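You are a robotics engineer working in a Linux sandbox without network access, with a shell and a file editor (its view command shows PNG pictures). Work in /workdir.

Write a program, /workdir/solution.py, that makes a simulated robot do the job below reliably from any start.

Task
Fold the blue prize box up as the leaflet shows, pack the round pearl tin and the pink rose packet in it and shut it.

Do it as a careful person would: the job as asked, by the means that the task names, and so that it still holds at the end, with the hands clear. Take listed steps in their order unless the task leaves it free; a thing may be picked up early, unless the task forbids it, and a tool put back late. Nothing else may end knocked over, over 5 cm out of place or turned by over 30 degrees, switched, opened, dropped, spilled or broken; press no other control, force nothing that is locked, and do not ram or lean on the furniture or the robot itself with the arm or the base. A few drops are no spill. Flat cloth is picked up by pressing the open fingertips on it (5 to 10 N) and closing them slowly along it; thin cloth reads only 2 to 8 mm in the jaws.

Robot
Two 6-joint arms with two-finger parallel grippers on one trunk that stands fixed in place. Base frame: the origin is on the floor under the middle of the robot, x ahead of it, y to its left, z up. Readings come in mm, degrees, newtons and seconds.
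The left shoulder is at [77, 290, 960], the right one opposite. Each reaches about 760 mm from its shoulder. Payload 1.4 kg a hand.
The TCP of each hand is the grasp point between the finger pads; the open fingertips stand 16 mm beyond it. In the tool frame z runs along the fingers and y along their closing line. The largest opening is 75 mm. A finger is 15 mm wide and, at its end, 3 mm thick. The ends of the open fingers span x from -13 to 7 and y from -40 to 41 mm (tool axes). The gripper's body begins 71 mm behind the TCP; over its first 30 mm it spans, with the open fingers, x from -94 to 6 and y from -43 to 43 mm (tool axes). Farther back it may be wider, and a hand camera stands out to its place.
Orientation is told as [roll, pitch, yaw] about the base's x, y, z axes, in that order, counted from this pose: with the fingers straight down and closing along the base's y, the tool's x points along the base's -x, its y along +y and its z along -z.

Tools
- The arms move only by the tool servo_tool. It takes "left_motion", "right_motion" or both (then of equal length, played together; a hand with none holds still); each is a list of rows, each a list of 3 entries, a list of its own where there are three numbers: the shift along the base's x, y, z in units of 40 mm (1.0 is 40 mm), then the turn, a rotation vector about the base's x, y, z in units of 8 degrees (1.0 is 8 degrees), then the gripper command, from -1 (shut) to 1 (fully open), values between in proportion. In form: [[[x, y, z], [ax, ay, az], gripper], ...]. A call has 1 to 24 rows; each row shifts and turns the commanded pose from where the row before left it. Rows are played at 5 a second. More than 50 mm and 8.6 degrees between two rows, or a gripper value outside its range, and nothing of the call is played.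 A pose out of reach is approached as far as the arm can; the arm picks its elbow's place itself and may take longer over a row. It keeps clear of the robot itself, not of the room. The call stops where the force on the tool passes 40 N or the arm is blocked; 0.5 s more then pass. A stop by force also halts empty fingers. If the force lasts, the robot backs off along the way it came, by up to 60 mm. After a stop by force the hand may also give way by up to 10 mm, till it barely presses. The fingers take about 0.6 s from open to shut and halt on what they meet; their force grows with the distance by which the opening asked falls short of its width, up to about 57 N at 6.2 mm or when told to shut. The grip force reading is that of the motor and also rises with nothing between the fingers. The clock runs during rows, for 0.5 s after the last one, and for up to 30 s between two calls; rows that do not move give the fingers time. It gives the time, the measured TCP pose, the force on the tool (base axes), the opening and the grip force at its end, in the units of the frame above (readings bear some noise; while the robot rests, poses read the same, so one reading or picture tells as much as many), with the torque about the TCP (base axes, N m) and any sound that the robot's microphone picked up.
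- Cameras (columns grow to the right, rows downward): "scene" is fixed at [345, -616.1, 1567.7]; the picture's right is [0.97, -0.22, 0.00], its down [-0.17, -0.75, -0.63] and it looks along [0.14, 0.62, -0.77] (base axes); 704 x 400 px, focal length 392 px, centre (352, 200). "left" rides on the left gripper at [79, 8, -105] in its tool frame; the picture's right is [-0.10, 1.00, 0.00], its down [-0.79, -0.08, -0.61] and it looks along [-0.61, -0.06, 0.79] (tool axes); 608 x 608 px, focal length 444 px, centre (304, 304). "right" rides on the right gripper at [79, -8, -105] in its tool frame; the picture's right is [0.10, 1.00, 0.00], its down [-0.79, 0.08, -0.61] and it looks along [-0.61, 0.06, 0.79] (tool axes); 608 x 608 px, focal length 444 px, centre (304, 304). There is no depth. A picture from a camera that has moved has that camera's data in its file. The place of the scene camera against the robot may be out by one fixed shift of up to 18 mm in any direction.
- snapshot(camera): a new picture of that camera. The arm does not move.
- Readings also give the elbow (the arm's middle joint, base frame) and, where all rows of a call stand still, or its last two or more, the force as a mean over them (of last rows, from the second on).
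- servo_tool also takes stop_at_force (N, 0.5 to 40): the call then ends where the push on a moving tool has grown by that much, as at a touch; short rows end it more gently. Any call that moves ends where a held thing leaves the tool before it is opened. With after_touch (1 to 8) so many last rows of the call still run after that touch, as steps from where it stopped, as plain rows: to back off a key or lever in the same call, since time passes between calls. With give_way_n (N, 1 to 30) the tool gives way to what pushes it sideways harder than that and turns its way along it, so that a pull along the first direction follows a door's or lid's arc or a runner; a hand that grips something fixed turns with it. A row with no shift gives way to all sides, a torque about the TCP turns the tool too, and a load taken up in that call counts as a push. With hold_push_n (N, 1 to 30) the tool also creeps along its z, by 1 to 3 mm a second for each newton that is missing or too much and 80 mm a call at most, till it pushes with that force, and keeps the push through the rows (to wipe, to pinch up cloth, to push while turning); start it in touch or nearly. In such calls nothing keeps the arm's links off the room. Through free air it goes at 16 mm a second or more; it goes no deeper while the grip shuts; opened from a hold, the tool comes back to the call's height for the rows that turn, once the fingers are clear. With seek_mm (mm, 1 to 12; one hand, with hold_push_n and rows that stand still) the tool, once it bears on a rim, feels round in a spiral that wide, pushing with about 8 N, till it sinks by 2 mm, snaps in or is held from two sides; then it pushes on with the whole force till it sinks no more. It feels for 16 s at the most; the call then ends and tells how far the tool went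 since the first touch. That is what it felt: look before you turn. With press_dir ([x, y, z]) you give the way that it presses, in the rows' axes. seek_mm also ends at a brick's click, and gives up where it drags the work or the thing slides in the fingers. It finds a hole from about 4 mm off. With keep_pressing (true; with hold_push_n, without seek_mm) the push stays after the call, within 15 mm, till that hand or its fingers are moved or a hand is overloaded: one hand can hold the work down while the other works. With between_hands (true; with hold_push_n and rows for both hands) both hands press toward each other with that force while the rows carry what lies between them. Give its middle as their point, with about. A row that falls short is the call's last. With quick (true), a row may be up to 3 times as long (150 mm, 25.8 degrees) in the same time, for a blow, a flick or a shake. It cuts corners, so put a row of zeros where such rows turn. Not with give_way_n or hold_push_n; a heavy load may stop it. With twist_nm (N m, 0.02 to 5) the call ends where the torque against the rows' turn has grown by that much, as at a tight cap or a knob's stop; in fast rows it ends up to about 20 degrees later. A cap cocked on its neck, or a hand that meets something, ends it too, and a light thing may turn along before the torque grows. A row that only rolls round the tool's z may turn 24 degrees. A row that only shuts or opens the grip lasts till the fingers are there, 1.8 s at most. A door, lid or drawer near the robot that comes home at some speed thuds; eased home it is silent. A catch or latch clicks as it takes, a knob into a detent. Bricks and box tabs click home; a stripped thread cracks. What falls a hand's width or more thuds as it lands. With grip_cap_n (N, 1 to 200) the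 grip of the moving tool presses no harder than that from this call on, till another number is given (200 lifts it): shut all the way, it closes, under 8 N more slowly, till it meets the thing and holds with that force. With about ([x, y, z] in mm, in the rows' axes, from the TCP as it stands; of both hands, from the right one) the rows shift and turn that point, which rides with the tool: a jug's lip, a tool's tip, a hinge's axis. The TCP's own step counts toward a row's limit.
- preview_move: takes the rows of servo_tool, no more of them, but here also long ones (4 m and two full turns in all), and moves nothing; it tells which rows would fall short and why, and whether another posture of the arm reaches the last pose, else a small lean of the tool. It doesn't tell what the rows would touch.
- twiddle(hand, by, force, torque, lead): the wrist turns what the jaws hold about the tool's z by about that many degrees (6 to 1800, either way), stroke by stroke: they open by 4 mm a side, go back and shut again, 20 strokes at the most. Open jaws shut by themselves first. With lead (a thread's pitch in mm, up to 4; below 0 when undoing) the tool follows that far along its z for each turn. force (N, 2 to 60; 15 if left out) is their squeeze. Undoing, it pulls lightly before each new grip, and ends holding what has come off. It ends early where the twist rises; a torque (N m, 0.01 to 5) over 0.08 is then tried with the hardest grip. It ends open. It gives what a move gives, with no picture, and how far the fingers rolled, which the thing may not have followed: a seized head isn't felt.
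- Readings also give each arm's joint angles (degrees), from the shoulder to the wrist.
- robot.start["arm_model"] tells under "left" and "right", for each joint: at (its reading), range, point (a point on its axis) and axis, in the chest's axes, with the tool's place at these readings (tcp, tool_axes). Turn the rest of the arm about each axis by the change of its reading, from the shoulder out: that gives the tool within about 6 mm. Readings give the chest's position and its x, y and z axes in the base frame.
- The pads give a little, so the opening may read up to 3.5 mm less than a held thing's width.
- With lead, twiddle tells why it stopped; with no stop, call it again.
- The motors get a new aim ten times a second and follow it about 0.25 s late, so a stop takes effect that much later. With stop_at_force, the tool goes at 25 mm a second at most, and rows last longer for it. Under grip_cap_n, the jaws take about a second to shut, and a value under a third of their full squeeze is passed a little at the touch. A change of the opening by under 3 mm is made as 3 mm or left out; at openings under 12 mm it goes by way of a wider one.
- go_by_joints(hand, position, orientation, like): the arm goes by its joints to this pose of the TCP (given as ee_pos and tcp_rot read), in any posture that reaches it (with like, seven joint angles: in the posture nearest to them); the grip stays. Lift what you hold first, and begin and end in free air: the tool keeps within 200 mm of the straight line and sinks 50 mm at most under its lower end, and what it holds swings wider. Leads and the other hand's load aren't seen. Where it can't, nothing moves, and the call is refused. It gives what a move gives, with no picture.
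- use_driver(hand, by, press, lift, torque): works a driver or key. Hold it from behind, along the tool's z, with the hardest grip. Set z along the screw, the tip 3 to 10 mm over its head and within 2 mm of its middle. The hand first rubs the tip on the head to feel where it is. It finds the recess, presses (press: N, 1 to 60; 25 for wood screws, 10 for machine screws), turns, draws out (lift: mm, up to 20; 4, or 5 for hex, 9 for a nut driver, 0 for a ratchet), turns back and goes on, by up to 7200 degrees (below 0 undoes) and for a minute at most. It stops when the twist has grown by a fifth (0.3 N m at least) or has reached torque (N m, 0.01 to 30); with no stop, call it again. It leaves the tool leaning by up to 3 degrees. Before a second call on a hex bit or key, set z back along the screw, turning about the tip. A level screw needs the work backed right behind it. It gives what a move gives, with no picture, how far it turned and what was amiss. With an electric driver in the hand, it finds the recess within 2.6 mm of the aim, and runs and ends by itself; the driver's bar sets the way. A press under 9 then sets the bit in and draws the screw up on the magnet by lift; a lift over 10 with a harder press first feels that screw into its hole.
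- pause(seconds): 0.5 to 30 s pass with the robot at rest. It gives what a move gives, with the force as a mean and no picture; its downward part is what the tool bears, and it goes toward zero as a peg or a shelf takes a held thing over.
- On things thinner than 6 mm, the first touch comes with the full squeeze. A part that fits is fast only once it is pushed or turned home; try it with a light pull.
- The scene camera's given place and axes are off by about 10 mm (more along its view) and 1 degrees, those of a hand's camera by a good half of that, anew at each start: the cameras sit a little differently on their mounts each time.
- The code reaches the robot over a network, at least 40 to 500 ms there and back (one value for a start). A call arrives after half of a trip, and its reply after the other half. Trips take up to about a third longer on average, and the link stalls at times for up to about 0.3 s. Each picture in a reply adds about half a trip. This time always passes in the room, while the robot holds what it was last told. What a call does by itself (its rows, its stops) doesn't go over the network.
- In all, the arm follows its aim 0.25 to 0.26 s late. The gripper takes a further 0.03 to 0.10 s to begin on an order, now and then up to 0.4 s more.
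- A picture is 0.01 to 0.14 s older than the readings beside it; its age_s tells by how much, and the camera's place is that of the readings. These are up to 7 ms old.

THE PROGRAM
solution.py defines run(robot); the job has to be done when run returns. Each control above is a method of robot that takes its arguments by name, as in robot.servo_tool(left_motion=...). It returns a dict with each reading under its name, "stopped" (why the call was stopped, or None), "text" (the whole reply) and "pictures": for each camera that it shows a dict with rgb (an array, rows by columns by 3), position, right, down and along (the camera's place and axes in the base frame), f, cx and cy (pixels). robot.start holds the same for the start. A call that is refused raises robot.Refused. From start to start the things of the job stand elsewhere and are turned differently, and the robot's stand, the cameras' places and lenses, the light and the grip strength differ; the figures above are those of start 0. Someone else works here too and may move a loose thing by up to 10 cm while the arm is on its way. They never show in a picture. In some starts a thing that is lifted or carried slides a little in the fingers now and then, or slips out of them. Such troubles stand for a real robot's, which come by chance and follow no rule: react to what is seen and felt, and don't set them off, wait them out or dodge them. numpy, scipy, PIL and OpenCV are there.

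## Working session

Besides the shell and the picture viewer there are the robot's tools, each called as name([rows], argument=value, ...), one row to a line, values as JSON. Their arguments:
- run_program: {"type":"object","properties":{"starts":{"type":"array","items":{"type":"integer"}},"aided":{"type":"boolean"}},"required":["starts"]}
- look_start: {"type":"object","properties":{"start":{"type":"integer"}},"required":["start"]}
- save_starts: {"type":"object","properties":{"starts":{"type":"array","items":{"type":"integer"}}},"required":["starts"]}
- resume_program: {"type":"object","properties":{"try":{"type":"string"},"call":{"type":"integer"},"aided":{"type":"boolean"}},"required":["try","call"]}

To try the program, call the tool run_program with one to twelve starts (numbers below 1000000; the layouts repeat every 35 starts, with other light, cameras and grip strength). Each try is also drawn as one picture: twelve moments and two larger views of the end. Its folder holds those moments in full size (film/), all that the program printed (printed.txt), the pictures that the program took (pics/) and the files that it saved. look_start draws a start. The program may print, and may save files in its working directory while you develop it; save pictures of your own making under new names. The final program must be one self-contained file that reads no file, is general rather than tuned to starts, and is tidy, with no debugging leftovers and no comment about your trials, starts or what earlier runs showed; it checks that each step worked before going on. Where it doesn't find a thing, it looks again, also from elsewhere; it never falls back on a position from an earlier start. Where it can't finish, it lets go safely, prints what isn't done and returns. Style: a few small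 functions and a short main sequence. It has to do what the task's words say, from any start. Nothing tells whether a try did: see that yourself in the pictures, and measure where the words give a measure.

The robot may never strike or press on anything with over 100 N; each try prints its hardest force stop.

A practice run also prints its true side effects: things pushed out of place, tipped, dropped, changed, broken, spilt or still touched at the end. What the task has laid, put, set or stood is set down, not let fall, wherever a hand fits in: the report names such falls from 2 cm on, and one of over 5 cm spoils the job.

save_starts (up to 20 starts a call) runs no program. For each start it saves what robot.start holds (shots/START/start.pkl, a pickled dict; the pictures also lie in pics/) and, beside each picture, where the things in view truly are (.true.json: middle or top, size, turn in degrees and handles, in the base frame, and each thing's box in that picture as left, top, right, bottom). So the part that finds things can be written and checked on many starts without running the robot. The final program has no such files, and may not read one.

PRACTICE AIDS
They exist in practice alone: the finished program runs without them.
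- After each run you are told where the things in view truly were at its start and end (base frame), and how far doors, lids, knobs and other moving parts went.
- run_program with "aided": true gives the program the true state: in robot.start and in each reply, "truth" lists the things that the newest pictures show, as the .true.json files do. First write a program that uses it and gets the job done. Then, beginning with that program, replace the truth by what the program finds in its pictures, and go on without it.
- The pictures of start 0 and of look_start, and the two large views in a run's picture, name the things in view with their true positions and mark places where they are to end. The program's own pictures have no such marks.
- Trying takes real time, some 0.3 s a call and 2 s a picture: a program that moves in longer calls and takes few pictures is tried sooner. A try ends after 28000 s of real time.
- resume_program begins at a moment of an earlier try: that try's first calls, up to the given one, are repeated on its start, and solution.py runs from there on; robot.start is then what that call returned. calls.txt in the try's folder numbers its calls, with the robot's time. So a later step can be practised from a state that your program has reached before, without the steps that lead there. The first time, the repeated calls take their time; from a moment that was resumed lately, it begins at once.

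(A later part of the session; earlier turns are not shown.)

```bash
cd /workdir && cat src/a_base.py src/b_box.py src/e_rig.py
```

```text
"""Fold the blue prize box, pack the pearl tin and the rose packet in it and shut it.

Lengths are in mm and angles in degrees. In the box's frame the origin is under the middle of its floor,
x points away from the robot, y towards the front wall and z up.
"""
import re
from contextlib import suppress
from copy import deepcopy
from functools import partial
from itertools import product

import cv2
import numpy as np
from scipy.spatial import cKDTree
from scipy.spatial.distance import cdist
from scipy.spatial.transform import Rotation

HANDS = {"left": 1, "right": -1}
OTHER = {"left": "right", "right": "left"}
X, Y, Z = np.eye(3)
TABLE = 750.0       # height of its top


class Failed(Exception):
    """A step of the job could not be done."""


# ---------------------------------------------------------------- geometry

def vec(*values):
    return np.array(values, float)


def unit(v):
    return v / np.maximum(np.linalg.norm(v, axis=-1, keepdims=True), 1e-9)


def grid(*ranges):
    return np.stack(np.meshgrid(*ranges, indexing="ij"), axis=-1).reshape(-1, len(ranges)).astype(float)


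def turn(rotation_vector):
    return cv2.Rodrigues(np.radians(rotation_vector))[0]


def turn_vector(matrix):
    return Rotation.from_matrix(matrix).as_rotvec(degrees=True)


def tool_axes(roll, pitch, yaw):
    return Rotation.from_euler("xyz", [roll, pitch, yaw], degrees=True).as_matrix() @ np.diag([-1.0, 1, -1])


# ---------------------------------------------------------------- arms

TIP = vec(1.5, 0, 16)           # middle of the shut fingers' end, in the tool frame
UPPER_ARM, FOREARM, WRIST, TOOL = vec(0, 0, 264), vec(-60, 0, 245), vec(0, 0, 74), vec(44, 0, 166.5)
JOINT_MIN, JOINT_MAX = vec(-148, -88, 32, -88, 2, -118), vec(173, 118, 175, 88, 178, 118)

STIFFNESS = np.radians(vec(80, 80, 80, 10, 10, 10))     # N m a degree
STICKING = vec(0.2, 0.4, 0.45, 0.3, 0.3, 0.3)           # how far each joint trails its command
FLEX = 0.07                                             # give that the joints' readings miss, as a share


def arm_root(hand):
    return vec(60, 300 * HANDS[hand], 960)


def joint_angles(hand, position, axes):
    """The joint angles for a TCP pose, and how much farther the arm could stretch."""
    side = HANDS[hand]
    wrist = position - axes @ TOOL - arm_root(hand)
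    out = unit(wrist * (1, 1, 0))
    across = np.cross(Z, out)
    link = unit(axes[:, 2] - (axes[:, 2] @ across) * across)
    end = wrist - WRIST[2] * link - 20 * out
    upper, fore, span = UPPER_ARM[2], np.linalg.norm(FOREARM), np.linalg.norm(end)
    bend = np.arccos(np.clip((span ** 2 - upper ** 2 - fore ** 2) / (2 * upper * fore), -1, 1))
    shoulder = np.arctan2(end @ out, end[2]) - np.arctan2(fore * np.sin(bend), upper + fore * np.cos(bend))
    elbow = bend + np.arctan2(-FOREARM[0], FOREARM[2])
    pitch = np.arctan2(link @ out, link[2]) % (2 * np.pi) - shoulder - elbow
    neutral = np.cross(across, link)
    roll = np.arctan2(np.cross(axes[:, 0], neutral) @ axes[:, 2], neutral @ axes[:, 0])
    angles = (-side * np.arctan2(out[1], out[0]), shoulder, elbow, pitch,
              np.pi / 2 + side * np.arcsin(axes[:, 2] @ across), side * roll)
    return np.degrees(angles), upper + fore - span


def joint_lines(hand, angles):
    """Direction of, and a point on, each joint's axis, and the TCP's pose."""
    side = HANDS[hand]
    links = (0 * X, 20 * X, UPPER_ARM, FOREARM, WRIST, 0 * X)
    hinges = (-side * Z, Y, Y, Y, -side * X, -side * Z)
    point, frame, directions, points = arm_root(hand), np.eye(3), [], []
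    for link, hinge, angle in zip(links, hinges, angles - vec(0, 0, 0, 0, 90, 0)):
        point = point + frame @ link
        directions.append(frame @ hinge)
        points.append(point)
        frame = frame @ turn(hinge * angle)
    return np.array(directions), np.array(points), (point + frame @ TOOL, frame)


def give_per_newton(hand, angles):
    """How far each joint's command must lead it for the fingertips to push along x, y or z."""
    directions, points, (position, axes) = joint_lines(hand, angles)
    return np.cross(directions, position + axes @ TIP - points) / 1000 / STIFFNESS[:, None] * (1 + FLEX)


# Spread of an arm's faults: joint offsets, sag under weight (3 joints), play in the wrist (2), shift of its root.
ARM_SPREAD = np.r_[1, 1, 1, 2, 1.3, 2, [0.15] * 3, [0.3] * 2, [1.0] * 3]


def fault_effects(hand, position, axes):
    """Shift and turn of the TCP (6 rows) for a unit of each of the arm's faults."""
    directions, points, _ = joint_lines(hand, joint_angles(hand, position, axes)[0])
    masses = ((1, 1.4, (points[1] + points[2]) / 2), (2, 1.0, (points[2] + points[3]) / 2),
              (3, 0.45, 0.3 * points[3] + 0.7 * points[4]), (4, 1.1, points[4] + axes @ vec(5, 0, 65)))
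    load = np.array([sum(9.81e-3 * mass * np.cross(Z, centre - points[j]) @ directions[j]
                         for last, mass, centre in masses if last >= j) for j in range(6)])
    joints = np.c_[np.radians(np.cross(directions, position - points)), directions].T
    return np.c_[joints, joints[:, 1:4] * load[1:4], joints[:, 3:5] * np.tanh(load[3:5] / 0.1), np.eye(6)[:, :3]]


# ---------------------------------------------------------------- the box

CARD = 2.6                      # thickness
HALF_X, HALF_Y, WALL = 91.5, 81.5, 48.0


def both_halves(*points):
    return list(points) + [(-x, y) for x, y in reversed(points)]


def cutting_pattern():
    """For each panel: its parent, the way it points from its crease, the crease's distance and its outline."""
    panels = {
        "floor": (None, X, 0, both_halves((91.5, -81.5), (91.5, 81.5))),
        "front": ("floor", Y, 81.5, both_halves((91.5, 81.5), (91.5, 130.3))),
        "rim": ("front", Y, 129.5, both_halves((89, 129.5), (88.6, 136.5))),
        "inner": ("rim", Y, 136.5, both_halves((88.6, 136.5), (85.8, 182.4), (68.3, 182.4), (65.6, 185.4),
                                               (35.2, 185.4), (32.7, 182.4))),
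        "back": ("floor", -Y, 81.6, both_halves((91.5, -130.4), (91.5, -81.5))),
        "lid": ("back", -Y, 129.7, both_halves((87.8, -283.2), (87.8, -129.7))),
        "flap": ("lid", -Y, 282.7, both_halves((70.4, -322.7), (82.2, -282.7)))}
    halves = {
        "side": ("floor", X, 91.5, [(91.5, -79), (139.4, -79), (139.4, 79), (91.5, 79)]),
        "front ear": ("side", Y, 78.1, [(94.8, 78), (137.5, 78), (137.5, 118.1), (127.5, 138.1), (94.8, 138.1)]),
        "back ear": ("side", -Y, 78.1, [(94.8, -78), (94.8, -133.7), (127.5, -133.7), (137.5, -113.8), (137.5, -78)]),
        "wing": ("lid", X, 87.0, [(87, -276.4), (126.9, -260.6), (126.9, -179.9), (115.9, -158.7), (102.8, -142.4),
                                  (87, -134.7)])}
    for where, flip in (("far ", 1), ("near ", -1)):
        for name, (parent, way, crease, outline) in halves.items():
            panels[where + name] = (where + parent if parent == "side" else parent, way * (flip, 1, 1), crease,
                                    [(flip * x, y) for x, y in outline][::flip])
    return panels


PANELS = cutting_pattern()
NAMES = list(PANELS)
SLOTS = [[(x, 72.6), (x, 77.3), (x + 36.7, 77.3), (x + 36.7, 72.6)] for x in (32.0, -68.7)]


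def carried_by():
    """Which creases (columns) move which panels (rows)."""
    table = np.eye(len(NAMES))
    for k, name in enumerate(NAMES[1:], 1):
        table[k] += table[NAMES.index(PANELS[name][0])]
    return table[:, 1:]


def pattern_map():
    """The flat card as a picture of panel numbers, a pixel a millimetre; -1 beside it."""
    picture = np.full((2 * PATTERN_REACH, 2 * PATTERN_REACH), -1, np.int32)
    for k, outline in [(k, PANELS[name][3]) for k, name in enumerate(NAMES)] + [(-1, slot) for slot in SLOTS]:
        cv2.fillPoly(picture, [np.round(np.add(outline, PATTERN_REACH)).astype(np.int32)], k)
    return picture


def panel_at(spots):
    cells = np.clip(np.round(spots[..., :2]) + PATTERN_REACH, 0, 2 * PATTERN_REACH - 1).astype(int)
    return PATTERN[cells[..., 1], cells[..., 0]]


def edge_samples():
    """Points on the upper and lower edges of all panels: panel, place and the step to the next one."""
    rows = []
    for k, outline in [(k, PANELS[name][3]) for k, name in enumerate(NAMES)] + [(0, slot) for slot in SLOTS]:
        for a, b in zip(np.array(outline), np.roll(outline, -1, axis=0)):
            count = int(np.ceil(np.linalg.norm(b - a) / 2))
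            rows += [(k, *(a + (b - a) * (i + 0.5) / count), z, *(b - a) / count, 0)
                     for i in range(count) for z in (0.1, CARD - 0.1)]
    rows = np.array(rows)
    return rows[:, 0].astype(int), rows[:, 1:4], rows[:, 4:]


def face_samples():
    """Points spread over the faces and edges of all panels: panel and place."""
    spots = grid(np.arange(-144, 145, 12), np.arange(-318, 186, 12), [CARD])
    panels = panel_at(spots)
    return np.r_[panels[panels >= 0], EDGE_PANEL[::13]], np.r_[spots[panels >= 0], EDGE_POINT[::13]]


CARRIED_BY = carried_by()
PATTERN_REACH = 330
PATTERN = pattern_map()
EDGE_PANEL, EDGE_POINT, EDGE_STEP = edge_samples()
EDGE_IS_CUT = panel_at(EDGE_POINT + 1.5 * unit(np.cross(EDGE_STEP, Z))) < 0
FACE_PANEL, FACE_POINT = face_samples()


def fold(angles):
    """For these crease angles: each panel's turn and shift, and each crease's direction and place."""
    turns, shifts, directions, points = [np.eye(3)], [np.zeros(3)], [], []
    for name, angle in zip(NAMES[1:], angles):
        parent, way, crease, _ = PANELS[name]
        k, axis, point = NAMES.index(parent), np.cross(way, Z), way * crease + Z * CARD / 2
        directions.append(turns[k] @ axis)
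        points.append(turns[k] @ point + shifts[k])
        turns.append(turns[k] @ turn(axis * angle))
        shifts.append(points[-1] - turns[-1] @ point)
    return [np.array(part) for part in (turns, shifts, directions, points)]


def card_points(angles, flat="floor"):
    """Points all over the folded card, while the panel named flat lies on the table."""
    turns, shifts = fold(angles)[:2]
    base = NAMES.index(flat)
    return (np.einsum("nij,nj->ni", turns[FACE_PANEL], FACE_POINT) + shifts[FACE_PANEL] - shifts[base]) @ turns[base]


def raised_card(angles, flat="floor", without=()):
    """Points on the parts of the card that stand off the table."""
    points = card_points(angles, flat)
    return points[(points[:, 2] > 12) & ~np.isin(FACE_PANEL, [NAMES.index(name) for name in without])]


def with_angles(angles, changes):
    return np.array([changes.get(name, angle) for name, angle in zip(NAMES[1:], angles)])


def on_panel(angles, name, spot, flat="floor"):
    """Where a spot on a panel's outside is, which way the panel points and which way it folds,
    while the panel named flat lies on the table."""
    turns, shifts = fold(angles)[:2]
    k, base = NAMES.index(name), NAMES.index(flat)
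    place = turns[k] @ vec(*spot, 0) + shifts[k] - shifts[base]
    return np.array([place, turns[k] @ PANELS[name][1], turns[k][:, 2]]) @ turns[base]


# ---------------------------------------------------------------- moving

class Aim:
    """Where a hand's fingertips are to be, how wide apart, what force they are to exert, and in how many rows.
    Along way, the force is adjusted until they get there. Along feel, they find out where the card truly is."""

    def __init__(self, tip, axes, opening=0.0, push=(0, 0, 0), rows=1, way=None, feel=None):
        self.tip, self.axes, self.opening, self.push = np.array(tip, float), axes, opening, np.array(push, float)
        self.rows, self.way, self.feel = rows, way, feel

    def towards(self, other, share):
        return Aim(self.tip + share * (other.tip - self.tip),
                   turn(share * turn_vector(other.axes @ self.axes.T)) @ self.axes,
                   self.opening + share * (other.opening - self.opening), self.push + share * (other.push - self.push))

    def placed(self, origin, frame):
        return Aim(origin + frame @ self.tip, frame @ self.axes, self.opening, frame @ self.push, self.rows)

    def but(self, shift=0, **changes):
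        return Aim(**{**vars(self), "tip": self.tip + shift, "rows": 1, "way": None, "feel": None, **changes})


def row_moves(poses):
    return np.array([((b[0] - a[0]) / 40, turn_vector(b[1] @ a[1].T) / 8) for a, b in zip(poses, poses[1:])])


def row(shift, spin, opening):
    return [shift.tolist(), spin.tolist(), float(opening / 37.5 - 1)]


def swap_sides(text):
    return re.sub("left|right", lambda word: OTHER[word[0]], text)


class Mirrored:
    """The robot as seen in a mirror, so that a box whose lid lies to the left is folded like any other."""
    FLIP = vec(1, -1, 1)

    def __init__(self, robot):
        self.robot, self.start, self.Refused = robot, self.flipped("", robot.start), robot.Refused

    def flipped(self, name, value):
        if isinstance(value, dict):
            return {swap_sides(key): value["rgb"].shape[1] - part if key == "cx" else self.flipped(key, part)
                    for key, part in value.items()} | ({"right": -self.FLIP * value["right"]} if "rgb" in value else {})
        if name.endswith(("_ee_pos", "position", "down", "along")):
            return (self.FLIP * value).tolist()
        if name.endswith(("_tcp_rot", "orientation")):
            return (-self.FLIP * value).tolist()
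        if name.endswith("_motion"):
            return [[(self.FLIP * shift).tolist(), (-self.FLIP * spin).tolist(), grip] for shift, spin, grip in value]
        return value[:, ::-1] if name == "rgb" else swap_sides(value) if isinstance(value, str) else value

    def __getattr__(self, tool):
        return lambda **arguments: self.flipped("", getattr(self.robot, tool)(**self.flipped("", arguments)))


class Rig:
    """The robot, moved by the true places of its fingertips."""

    def __init__(self, robot):
        self.robot, self.reading, self.world = robot, robot.start, World()
        self.command, self.aim, self.lead, self.wood, self.obstacles = {}, {}, {}, {}, np.zeros((1, 3))
        self.table, self.place, self.gifts, self.heard = None, None, {}, ""
        for hand in HANDS:
            self.settle(hand, 75)

    def settle(self, hand, opening):
        """Takes the place where a hand has come to rest as its aim."""
        position, axes = self.world.true_pose(hand, *self.read(hand))
        self.command[hand], self.lead[hand] = self.read(hand), np.zeros(6)
        self.aim[hand] = Aim(position + axes @ TIP, axes, opening)

    def stay(self, hand):
        """Sends a hand to where it is, so that its commanded pose is known again."""
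        self.settle(hand, self.aim[hand].opening)
        with suppress(self.robot.Refused):
            self.robot.go_by_joints(hand=hand, position=self.reading[hand + "_ee_pos"],
                                    orientation=self.reading[hand + "_tcp_rot"])

    def read(self, hand):
        return np.array(self.reading[hand + "_ee_pos"]), tool_axes(*self.reading[hand + "_tcp_rot"])

    def in_box(self, aim):
        origin, frame = self.world.box()
        return aim.placed(-frame.T @ origin, frame.T)

    def state(self, hand):
        """Where a hand truly is in the box's frame, with its force as the give of its joints tells it."""
        angles = joint_angles(hand, *self.read(hand))[0]
        give = joint_angles(hand, *self.command[hand])[0] - angles - self.lead[hand]
        position, axes = self.world.true_pose(hand, *joint_lines(hand, angles - FLEX * give)[2])
        push = np.linalg.lstsq(give_per_newton(hand, angles) / STICKING[:, None], (1 + FLEX) * give / STICKING,
                               rcond=None)[0]
        return self.in_box(Aim(position + axes @ TIP, axes, self.reading[hand + "_opening"], push))

    def angles_for(self, hand, aim):
        return joint_angles(hand, *self.world.read_pose(hand, aim.tip - aim.axes @ TIP, aim.axes))[0]

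    def steps(self, paths, pace, rest):
        """Each hand's path cut into one aim a row, in the base frame."""
        steps = {hand: [self.aim[hand]] for hand in paths}
        for stage in zip(*paths.values()):
            legs = [(steps[hand][-1], aim.placed(*self.world.box())) for hand, aim in zip(paths, stage)]
            count = int(max(max(np.linalg.norm(b.tip - a.tip) / pace, np.linalg.norm(b.push - a.push) / 4, b.rows - 1,
                                np.linalg.norm(turn_vector(b.axes @ a.axes.T)) / 6) for a, b in legs)) + 1
            for hand, (a, b) in zip(paths, legs):
                steps[hand] += [a.towards(b, (k + 1) / count) for k in range(count)]
        return {hand: aims + aims[-1:] * rest for hand, aims in steps.items()}

    def commands(self, hand, aims):
        """The poses to command so that the soft, sticking joints bring the hand to these aims."""
        angles, poses = [self.angles_for(hand, aim) for aim in aims], [self.command[hand]]
        for aim, before, now in zip(aims[1:], angles, angles[1:]):
            self.lead[hand] = np.clip(self.lead[hand] + 2 * (now - before), -STICKING, STICKING)
            poses.append(joint_lines(hand, now + self.lead[hand] + give_per_newton(hand, now) @ aim.push)[2])
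        return poses

    def move(self, paths, pace=30, rest=0, **options):
        """Takes each given hand through its list of aims, pace mm a row; tells whether they went all the way."""
        steps, rows = self.steps(paths, pace, rest), {hand: [] for hand in paths}
        poses = {hand: self.commands(hand, aims) for hand, aims in steps.items()}
        moves = {hand: row_moves(way) for hand, way in poses.items()}
        parts = np.max([np.linalg.norm(way, axis=2) / (1.2, 1.05) for way in moves.values()], axis=(0, 2)) // 1 + 1
        for hand in paths:
            for (shift, spin), aim, count in zip(moves[hand], steps[hand][1:], parts.astype(int)):
                rows[hand] += [row(shift / count, spin / count, aim.opening)] * count
        for hand in paths:
            self.aim[hand] = steps[hand][-1]
        return all(self.play({hand: rows[hand][first:first + 24] for hand in rows}, **options)
                   for first in range(0, len(rows[hand]), 24))

    def play(self, rows, **options):
        """One call of the servo tool, keeping track of the commanded poses; tells whether all rows were played."""
        self.reading = self.robot.servo_tool(**{hand + "_motion": rows[hand] for hand in rows}, **options)
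        self.heard += "".join(re.findall("heard:(.*)", self.reading["text"]))
        cut_short = self.reading["stopped"] or "out of reach" in self.reading["text"]
        for hand in rows:
            for shift, spin, _ in rows[hand]:
                position, axes = self.command[hand]
                self.command[hand] = position + 40 * vec(*shift), turn(8 * vec(*spin)) @ axes
            if cut_short:
                self.stay(hand)
        return not cut_short

    def objection(self, paths, margin):
        """Why the robot would not take the hands through these aims, if they came nearer it and each other by a margin."""
        motions = {}
        for hand, path in paths.items():
            aims = [path[k].placed(*self.world.box()) for k in np.unique(np.linspace(0, len(path) - 1, 24, dtype=int))]
            poses = [self.command[hand]]
            for aim in aims:
                angles = self.angles_for(hand, aim.but(-margin * vec(0.7, HANDS[hand], 0) * aim.push.any()))
                poses.append(joint_lines(hand, angles + give_per_newton(hand, angles) @ aim.push)[2])
            motions[hand + "_motion"] = [row(*move, aim.opening) for move, aim in zip(row_moves(poses), aims)]
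        lines = self.robot.preview_move(**motions)["text"].splitlines()
        return " ".join(line for line in lines if "fall short" in line)

    def go(self, hand, *aims, **options):
        return self.move({hand: aims}, **options)

    def shot(self, hand, calibrate=False):
        picture, opening = self.robot.snapshot(camera=hand)["pictures"][hand], self.reading[hand + "_opening"]
        if hand not in self.world.mounts:
            self.world.mounts[hand], self.wood[hand] = camera_mount(self.robot.start, hand), wood_tint(picture)
        if calibrate:
            self.world.see_fingers(hand, picture, 75)
        return Shot(hand, picture, self.wood[hand], gripper_mask(picture, self.world.tool_view(hand, picture), opening))
```

```bash
cd /workdir && cat src/f_plan.py src/g_fold.py
```

```text
# ---------------------------------------------------------------- choosing how to hold the hands

BEAM = vec(-100, -450, 800), vec(152, 450, 855)     # corners of the beam that carries the arms
ARM_GAP = 30
APPROACH = 4        # number of aims on a hand's way through free air
PARKED = 350, 300, 210, 0, -20, -72
MOST_LEAD = 110     # the robot calls an arm blocked when its command leads it by much more


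def aim_angles(hand, aim):
    return joint_angles(hand, aim.tip - aim.axes @ TIP, aim.axes)[0]


def arm_balls(hand, angles, opening):
    """Centres and radii of balls that fill an arm, the fingers first."""
    directions, points, (position, axes) = joint_lines(hand, angles)
    rods = [((1.5, side * (opening / 2 + 1), 13, 3), (x, side * (opening / 2 + 12), -62, 12))
            for side in (1, -1) for x in (-6, -38, -70)]
    rods += [((x, -32, -80, 13), (x, 32, -80, 13)) for x in (-8, -44, -80)]
    rods += [((-44, 0, -105, 30), (-44, 0, -170, 30)), ((-20, 0, -118, 6), (87, 8 * HANDS[hand], -115, 17))]
    rods = np.array(rods)
    rods[..., :3] = rods[..., :3] @ axes.T + position
    motor = directions[4] * HANDS[hand]
    links = [(points[4] + 30 * motor, points[4] + 62 * motor), (points[3], points[4] + 45 * motor),
             (points[3] - 12 * directions[3], points[3] + 12 * directions[3]), (points[3], points[2])]
    rods = np.r_[rods, np.insert(links, 3, 34, axis=2)]
    return np.linspace(rods[:, 0], rods[:, 1], 7, axis=1).reshape(-1, 4)


def gap_between(balls, others):
    return np.min(cdist(balls[:, :3], others[:, :3]) - balls[:, 3:] - others[:, 3], initial=99)


def body_gap(hand, balls):
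    centres, radii = balls[:-14, :3], balls[:-14, 3]
    return min(np.min(np.linalg.norm(centres - np.clip(centres, *BEAM), axis=1) - radii) - 4,
               np.min(np.linalg.norm((centres - arm_root(hand))[:, :2], axis=1) - radii) - 75)


def stances(ahead, backs, asides, spins):
    """Ways to hold a hand, with their costs: the camera side faces ahead, then the hand is spun and leant.
    The first lean of each list is the best one."""
    upright = np.c_[ahead, np.cross(-Z, ahead), -Z]
    return [(((back - backs[0]) / 15) ** 2 + ((aside - asides[0]) / 20) ** 2,
             turn(np.cross(ahead, Z) * back) @ turn(ahead * aside) @ turn(Z * spin) @ upright)
            for back, aside, spin in product(backs, asides, spins)]


def by_joints(hand, start, end, count):
    """Aims on the way from one aim to another when every joint turns evenly."""
    way = np.linspace(aim_angles(hand, start), aim_angles(hand, end), count + 1)[1:]
    evenly = np.linspace((start.tip[2], start.opening), (end.tip[2], end.opening), count + 1)[1:]
    poses = [joint_lines(hand, angles)[2] for angles in way]
    return [Aim((*(position + axes @ TIP)[:2], height), axes, opening)
            for (position, axes), (height, opening) in zip(poses, evenly)]


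def above(aim, height=85):
    return aim.but(Z * max(height - aim.tip[2], 15), push=0 * Z)


def lookout(hand, x, y, height, roll, pitch, yaw):
    """A pose for the left hand in the base frame, or its mirror image for the right."""
    side = HANDS[hand]
    return Aim((x, y * side, TABLE + height), tool_axes(roll * side, pitch, yaw * side), 75)


def fits(rig, hand, path, card):
    """What it costs an arm to follow a path and the balls that it sweeps; None if it cannot."""
    box = rig.world.box()
    aims = [aim.placed(*box) for aim in path[:2:-2] + path[2::-1] + [above(path[0])]]
    swept, spare = [], 99
    for aim in aims + by_joints(hand, aims[-1], lookout(hand, *PARKED), 9)[:5]:
        angles = aim_angles(hand, aim)
        pushing = angles + give_per_newton(hand, angles) @ aim.push
        spare = min(spare, *(np.minimum(angles, pushing) - JOINT_MIN), *(JOINT_MAX - np.maximum(angles, pushing)))
        if spare < 4:
            return None
        balls = arm_balls(hand, angles, aim.opening)
        spare = min(spare, body_gap(hand, balls), 2 * np.min(card.query(balls[:, :3], distance_upper_bound=90)[0] - balls[:, 3]),
                    np.min((balls[:, 2] - balls[:, 3])[balls[:, 3] > 11]) - box[0][2] - 10)
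        swept.append(balls)
        if aim.push.any():
            swept.append(arm_balls(hand, pushing, aim.opening) - (0, 0, 0, 12))
            lead = np.linalg.norm(joint_lines(hand, pushing)[2][0] + aim.axes @ TIP - aim.tip)
            spare = min(spare, body_gap(hand, swept[-1]) - 18, (MOST_LEAD - lead) / 2)
        if spare < 4:
            return None
    return 12 / spare, np.concatenate(swept)


def options(rig, hand, route, choices, card):
    """The paths that a hand can follow clear of the card, cheapest first. route gives the path for a stance."""
    origin, frame = rig.world.box()
    card = cKDTree(np.r_[card @ frame.T + origin, rig.obstacles])
    found = []
    for cost, axes in choices:
        path = route(axes)
        fit = fits(rig, hand, path, card)
        if fit:
            found.append((cost + fit[0], path, fit[1]))
    return sorted(found, key=lambda option: option[0])


def approach(rig, hand, aim):
    """Aims that take a hand through free air to this one."""
    return [rig.in_box(step) for step in by_joints(hand, rig.aim[hand], aim.placed(*rig.world.box()), APPROACH)]


def letting_go(aim, opening):
    return [aim.but(push=0 * Z, opening=opening, rows=4), above(aim.but(opening=opening))]


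def let_go(rig, openings):
    """Relaxes the hands where they are, opens them this wide and lifts them."""
    for _ in range(3):
        if rig.move({hand: letting_go(rig.state(hand), opening) for hand, opening in openings.items()}):
            return


def whole_paths(rig, paths):
    """The paths with their ways in and out; a hand that is done first stays till the other is."""
    length = max(map(len, paths.values()))
    return {hand: approach(rig, hand, above(path[0])) + [path[0].but(12 * Z), path[0].but(rows=3)] + path[1:]
            + [path[-1].but()] * (length - len(path)) + letting_go(path[-1], max(aim.opening for aim in path))
            for hand, path in paths.items()}


def plan(rig, *jobs):
    """The cheapest paths for one of these jobs. A job gives, for each hand that takes part, a route and stances."""
    choices = [(sum(option[0] for option in chosen), job, chosen) for job in jobs
               for chosen in product(*[options(rig, hand, *job[hand]) for hand in job])]
    resting = {hand: arm_balls(hand, aim_angles(hand, aim), aim.opening) for hand, aim in rig.aim.items()}
    for margin in (9, 0):
        gap, refused = ARM_GAP, []
        for _, job, chosen in sorted(choices, key=lambda choice: choice[0])[:6000]:
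            _, paths, swept = zip(*chosen)
            left, right = {**resting, **dict(zip(job, swept))}.values()
            if not any(path in refused for path in paths) and gap_between(left[::3], right[::3]) > gap < gap_between(left, right):
                whole = whole_paths(rig, dict(zip(job, paths)))
                objection = rig.objection(whole, margin)
                if not objection:
                    return whole
                if "other arm" in objection:
                    gap = max(gap + 2, gap_between(left, right) - 5)
                else:
                    refused += [path for hand, path in zip(job, paths) if hand in objection]
    raise Failed("the hands cannot get at it")


def bracing(hold, step):
    """The force with which a hand holds the card against the other one's push."""
    return *(-0.8 * step.push[:2] * hold.push.any()), hold.push[2]


def drift(rig, hand, aim):
    """The shift and turn on the table by which a hand, and with it the wall that it grips, has left its aim."""
    state = rig.state(hand)
    normal, wanted = state.axes[:, 1] * (1, 1, 0), aim.axes[:, 1] * (1, 1, 0)
    frame = turn(np.degrees(np.cross(wanted, normal)))
    return (state.tip - frame @ aim.tip) * (1, 1, 0), frame


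def drag(rig, paths):
    """Takes hands that move the box along their paths, pulling on until they have got there; tells whether they have."""
    moved = rig.move(paths, pace=40)
    for _ in range(3):
        lags = {hand: (path[-1].tip - rig.state(hand).tip) * (1, 1, 0) for hand, path in paths.items()}
        DEBUG(rig, list(paths)[0], 'lag ' + ' '.join('(%.0f,%.0f)' % tuple(lag[:2]) for lag in lags.values()), paths)
        if moved and 4 < max(map(np.linalg.norm, lags.values())) < 45:
            moved = rig.move({hand: [rig.in_box(rig.aim[hand]).but(lag, rows=3)] for hand, lag in lags.items()})
    return moved


def follow(rig, paths):
    """Takes hands that fold the card along their paths; False as soon as a finger slips off or is held up."""
    lead, *helpers = sorted(paths, key=lambda hand: -sum(aim.way is not None for aim in paths[hand]))
    first, extra, offset = 0, 0 * Z, 0 * Z
    shifted = regripped = 0 * Z, np.eye(3)
    for k, aim in enumerate(paths[lead]):
        if aim.way is None and aim.feel is None and k + 1 < len(paths[lead]):
            continue
        way, feel = (0 * Z if direction is None else direction for direction in (aim.way, aim.feel))
        for again in range(3):
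            stage = {lead: [step.placed(*shifted).but(offset, push=step.push + extra * step.push.any(), rows=2 if again else step.rows)
                            for step in paths[lead][first:k + 1]]}
            for hand in helpers:
                regripped = shifted if paths[hand][k].opening else regripped
                holds = [hold.placed(*regripped) for hold in paths[hand][first:]]
                stage[hand] = [hold.but(push=bracing(hold, step), rows=1 if again else hold.rows) if way.any() or feel.any()
                               else hold for hold, step in zip(holds, stage[lead])]
            moved, first = rig.move(stage, pace=40) or "held thing" in rig.reading["text"], k
            for hand in helpers:
                if paths[hand][0].opening > paths[hand][k].opening == 0:
                    shifted = drift(rig, hand, paths[hand][k])
            miss = aim.placed(*shifted).tip + offset - rig.state(lead).tip
            DEBUG(rig, lead, '%d x(%.1f,%.1f,%.1f) m(%.0f,%.0f,%.0f)' % (k, *extra, *miss) + (' d(%.0f,%.0f,%.1f)' % (*shifted[0][:2], turn_vector(shifted[1])[2]) if shifted[0].any() else ''), paths)
            if moved and rig.reading["stopped"]:
                continue
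            extra = np.clip(extra + 0.08 * miss * way.any(), -4, 4)
            if not moved or miss @ way < 5 or np.linalg.norm(miss) > 30:
                break
        if not moved or miss @ way > 12 or miss @ feel < -16 or np.linalg.norm(miss) > 30:
            return False
        first, offset = k + 1, offset - feel * np.clip(miss @ feel, -6, 2)
    return True


def carry_out(rig, paths, play=follow):
    """Plays a plan if the hovering hands see the box where it was, and lets go; tells whether all went as planned."""
    if not (rig.move({hand: path[:APPROACH] for hand, path in paths.items()}, pace=40, rest=1) and still_there(rig, paths)):
        return False
    done = play(rig, {hand: path[APPROACH:-2] for hand, path in paths.items()})
    let_go(rig, {hand: path[-1].opening for hand, path in paths.items()})
    return done


def travel(rig, aims):
    for _ in range(3):
        if rig.move({hand: approach(rig, hand, aim) for hand, aim in aims.items()}, pace=40, rest=1):
            return
        let_go(rig, dict.fromkeys(aims, 75))
    raise Failed("an arm was held up on its way")


def park(rig, pose=PARKED):
    """Takes both hands to a lookout. One that stays off its commanded pose there has lost track of it."""
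    travel(rig, {hand: rig.in_box(lookout(hand, *pose)) for hand in HANDS})
    for hand in HANDS:
        if np.linalg.norm(rig.command[hand][0] - rig.read(hand)[0]) > 6:
            DEBUG(rig, 'step', 'RESYNC %s %s' % (hand, (rig.command[hand][0] - rig.read(hand)[0]).round(1)))
            rig.stay(hand)


# ---------------------------------------------------------------- folding

SIDEWAYS = (0, 10, -10, 20, -20, 30, -30)
ROLES = (("left", "right"), ("right", "left"))


def finger_ribs(axes, ahead, opening):
    """The long edges of the shut fingers, or of the hindmost open finger's pad: lower ends and slants."""
    faces = [(-np.sign(axes[:, 1] @ ahead) * opening / 2, 0)] if opening else [(-2.2, -0.22), (2.2, 0.22)]
    ribs = np.array([((x, y, 0), (dx, dy, -1)) for (x, dx), (y, dy) in product([(4.5, 0), (-4.5, -1)], faces)]) @ axes.T
    return ribs[:, 0], ribs[:, 1] / np.maximum(ribs[:, 1, 2:], 0.1)


def leaning_on(axes, edge, depth, ahead, opening=0):
    """Where the fingertips are when they touch an edge ahead of them and reach depth mm below it."""
    ends, slants = finger_ribs(axes, ahead, opening)
    level = np.min(ends[:, 2]) + depth
    return edge - ahead * np.max((ends + slants * np.maximum(level - ends[:, 2:], 0)) @ ahead) - Z * level


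def pressing(spot, hand, push):
    """The route and stances of a hand that holds the card down."""
    def route(axes):
        return [Aim((*spot, CARD + 3), axes), Aim((*spot, CARD), axes, push=push)]
    return route, stances(-HANDS[hand] * Y, (20, 0, 10, 30, 40), (0, 15, -15, 30, -30), range(0, 360, 30))


def rocking(spot, hand, push):
    """The route and stances of a hand that lowers the raised lid onto the other's finger, then holds it down."""
    press, choices = pressing(spot, hand, push)

    def route(axes):
        near, pressed = press(axes)
        return [near.but(65 * Z)] * 3 + [near.but(9 * Z, rows=6), pressed.but(push=push, rows=6)]
    return route, choices


def clamping(spot, hand, push, lean=8):
    """The route and stances of a hand that holds a side wall, which leans outwards."""
    def route(axes):
        place = Aim((*spot, 20), axes, 40)
        return [place, place.but(opening=0, rows=5), place.but(opening=0, push=push)]
    inward = -np.sign(spot[0])
    return route, stances(inward * X, [lean], vec(20, 10, 30, 40) * -inward * HANDS[hand], (90, -90))


def sweeping(arc, depth=None, opening=0, rising=1.5, backs=(16, 8, 0, 24), inset=11):
    """The route and stances of a finger that takes a panel by its edge along an arc.
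    With no depth to get under it, an edge that lies on the table is lifted by friction alone, in one go."""
    height, ahead = arc[0][0][2], unit((arc[0][2] - arc[0][1]) * (1, 1, 0))
    flat = depth is None and height < 5
    depth = np.clip(height - 3 * (not flat), 0, 11) if depth is None else depth
    clearance, bearing = height - depth, -3 * Z * flat

    def route(axes):
        path, back = [], max(np.degrees(np.arcsin(axes[:, 2] @ ahead)), 0)
        for edge, out, fold_way, push, rows in arc:
            progress = np.clip((1 + out @ ahead) * rising, 0, 1)
            hand, gap = turn(np.cross(Z, ahead) * back * progress) @ axes, opening * np.interp(progress, (0.7, 1), (1, 0.4))
            by_face = leaning_on(hand, edge, depth, ahead, gap)
            by_end = leaning_on(hand, edge - inset * out, 0, ahead, gap)
            if by_face @ ahead < by_end @ ahead:
                path.append(Aim(by_face, hand, gap, push, rows, fold_way))
            else:
                path.append(Aim(by_end, hand, gap, 1.3 * push, rows, fold_way))
        if flat:
            path[:-1] = [aim.but(rows=aim.rows) for aim in path[:-1]]
        seat, end = path[0], path[-1].but(-15 * fold_way, push=0 * Z, rows=3)
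        run_up = (9 + 3 * np.clip(depth - 12, 0, 12) * (inset > 11)) * ahead
        return [seat.but(8 * Z - 1.2 * run_up, push=0 * Z), seat.but(-run_up, push=bearing, rows=3),
                seat.but(push=seat.push + bearing, rows=4, feel=ahead)] + path[1:] + [end, end.but(20 * (Z - ahead), rows=2)]
    if opening:
        least = np.degrees(np.arcsin(np.clip((CARD + 3 - clearance) / opening, -0.2, 1)))
        return route, stances(ahead, least + vec(5, 0, 12), SIDEWAYS, (90, -90))
    choices = stances(ahead, backs, SIDEWAYS, (90, -90)) + stances(ahead, np.subtract(backs, 9), SIDEWAYS, [0])
    overhangs = [np.max(finger_ribs(axes, ahead, 0)[1] @ ahead) for _, axes in choices]
    return route, [(cost + 20 * max(overhang + 0.1, 0) ** 2, axes)
                   for (cost, axes), overhang in zip(choices, overhangs) if overhang < 0.27]


def swinging(arc, hand):
    """The route and stances of a finger that swings an upright ear round by its top edge."""
    def route(axes):
        path = []
        for edge, out, fold_way, push, rows in arc:
            tip = leaning_on(axes, edge, 14, unit(fold_way * (1, 1, 0))) + out * (axes @ vec(7, 0, 14) @ out)
            path.append(Aim(tip, axes, 0, push, rows, fold_way))
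        return [path[0].but(-14 * path[0].way, push=0 * Z)] * 3 + path[1:] + [path[-1].but(25 * Z - 15 * fold_way, push=0 * Z)]
    return route, stances(-HANDS[hand] * Y, (15, 0, 30), (0, 15, -15), range(0, 360, 30))


def lifting(spot, hand, push):
    """The route and stances of a hand that lifts the box's front a little by a side wall, then holds it down.
    It leaves the wall free while the rim comes down beside it."""
    clamp, choices = clamping(spot, hand, push)

    def route(axes):
        place, shut, pressed = clamp(axes)
        lifted, inward = shut.placed(15 * Z, turn(2.7 * X)).but(rows=3), -np.sign(spot[0])
        upright = pressed.but(2 * inward * X, axes=turn(6 * inward * Y) @ axes)
        loose = upright.but(opening=20, push=0 * Z)
        return [place, shut] + [lifted] * 3 + [shut.but(rows=4)] + [pressed] * 5 + [upright] * 4 + [loose] * 2 + [upright]
    return route, choices


def straddling(axes, y, z, opening, lean, *more):
    """An aim for a hand astride the front wall, given by its inner fingertip and its outward lean."""
    tilt, back = turn(-lean * X), np.degrees(np.arcsin(-axes[1, 2]))
    return Aim(vec(0, y, z) + tilt @ Y * opening / 2, tilt @ turn(back * X) @ axes, opening, *more)


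def tucking_in(axes):
    """Aims that fold the inner wall down, ease it over the floor, pinch it home and drag its tabs into their slots."""
    return [straddling(axes, *step) for step in (
        (46, 29, 38, 14, (0, -4, -7), 5, -Z), (58, 19, 27, -5, (0, -3, -1), 4, -Z), (75, 22, 7, 5, (0, -2, 1), 5),
        (75, 20, 7, -7, (0, 0, -6), 6, Y), (73.5, 18, 7, -3, (0, 8, -7), 3), (73.5, 14, 11, -2, (0, 8, -9), 1),
        (73.5, 14, 11, -2, (0, 8, -9), 4, Y), (73.5, 15, 11, 0, (0, 0, -1), 4))]


def rolling(arc):
    """The route and stances of a hand that raises the front wall and rolls the inner wall over it."""
    def route(axes):
        path = sweeping(arc, 17, 0, 0.3)[0](axes)[:-2]
        return path[:1] * 2 + path + [straddling(axes, *step) for step in (
            (83, 84, 42, 20, (0, -3.2, 0), 5, -Y), (67, 82, 42, 20, (0, -4.5, -2), 4, -Y),
            (56, 72, 46, 30, (0, -3, -4), 4, -unit(Y + Z)), (64, 62, 28, 38, (0, -1, -10), 6, -Z),
            (63, 46, 25, 30, (0, -2.5, -14), 8, -Z))] + tucking_in(axes)
    return route, stances(-Y, (30, 22), SIDEWAYS[:5], (90, -90))


def rolling_again(arc):
    """The same for a front wall that has sprung open, with its creases bent."""
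    def route(axes):
        path = [straddling(axes, spot[1] - 61, spot[2] + 43, 75, 35, push, rows, way) for spot, _, way, push, rows in arc]
        return [path[0].but(22 * Y, push=0 * Z)] * 3 + path + [straddling(axes, *step) for step in (
            (42, 72, 56, 42, (0, -5, 0), 4), (39, 52, 50, 28, (0, -5, -5), 5, -Z))] + tucking_in(axes)
    return route, stances(-Y, [30], SIDEWAYS[:5], (90, -90))


def spanning(arc):
    """The route and stances of an open hand with one finger on the lid and the other behind the back wall."""
    def route(axes):
        path = []
        for spot, out, fold_way, push, rows in arc:
            lean = turn(X * min(42, np.degrees(np.arccos(np.clip((spot[1] + 84) / 77, 0, 1)))))
            path.append(Aim(spot - lean @ Y * 39.5 + 1.5 * Z * (out[1] > 0.8), lean @ axes, 75, push, rows, fold_way))
        return ([path[0].but(vec(0, -45, 8), push=0 * Z), path[0].but(-25 * Y, push=0 * Z, rows=3)] + path
                + [path[-1].but(10 * Z, push=0 * Z, rows=3)])
    return route, stances(Y, [0], SIDEWAYS[:3], (90, -90))


def fold_job(world, roles, stroke, panel, spot, steps, held, hold, flat="floor", holding=pressing):
    """A job in which one hand moves a spot on a panel's edge while the other holds down the panel named flat.
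    A step gives the crease angles, the force along the fold, the force into the edge and its number of rows."""
    shapes, arc = [with_angles(world["creases"], step[0]) for step in steps], []
    for angles, (_, lift, press, rows) in zip(shapes, steps):
        edge, out, fold_way = on_panel(angles, panel, spot, flat)
        arc.append((edge, out, fold_way, lift * fold_way - press * out, rows))
    moving = [name for name, row in zip(NAMES, CARRIED_BY - CARRIED_BY[NAMES.index(flat)])
              if np.any(row * np.ptp(shapes, axis=0))]
    gripped = [] if holding in (pressing, rocking) else ["far side" if held[0] > 0 else "near side"]
    against = -0.7 * np.mean([step[3] for step in arc], axis=0) * (1, 1, 0)
    return {roles[0]: (*stroke(arc), raised_card(shapes[0], flat, moving)),
            roles[1]: (*holding(held, roles[1], against - hold * Z),
                       np.concatenate([raised_card(angles, flat, gripped) for angles in shapes]))}


def about(point, rotation_vector):
    """The shift and turn that make up a turn about a point."""
    frame = turn(rotation_vector)
    return point - frame @ point, frame


def handling(spot, moves, dwell=0, cost=0):
    """The route and stances of a hand that grips a wall of the tray and takes the box through these moves."""
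    def route(axes):
        place = Aim((*spot, 22), axes, 45)
        shut = place.but(opening=0, rows=5)
        path = [place, shut] + [shut.placed(*move) for move in moves]
        path[len(path) // 2].rows += dwell
        return path
    choices = stances(-Y if abs(spot[0]) > 80 else X, (15, 5, -5, -15, 27, 35, 42), [0], (0, 180))
    return route, [(cost + extra, axes) for extra, axes in choices]
```

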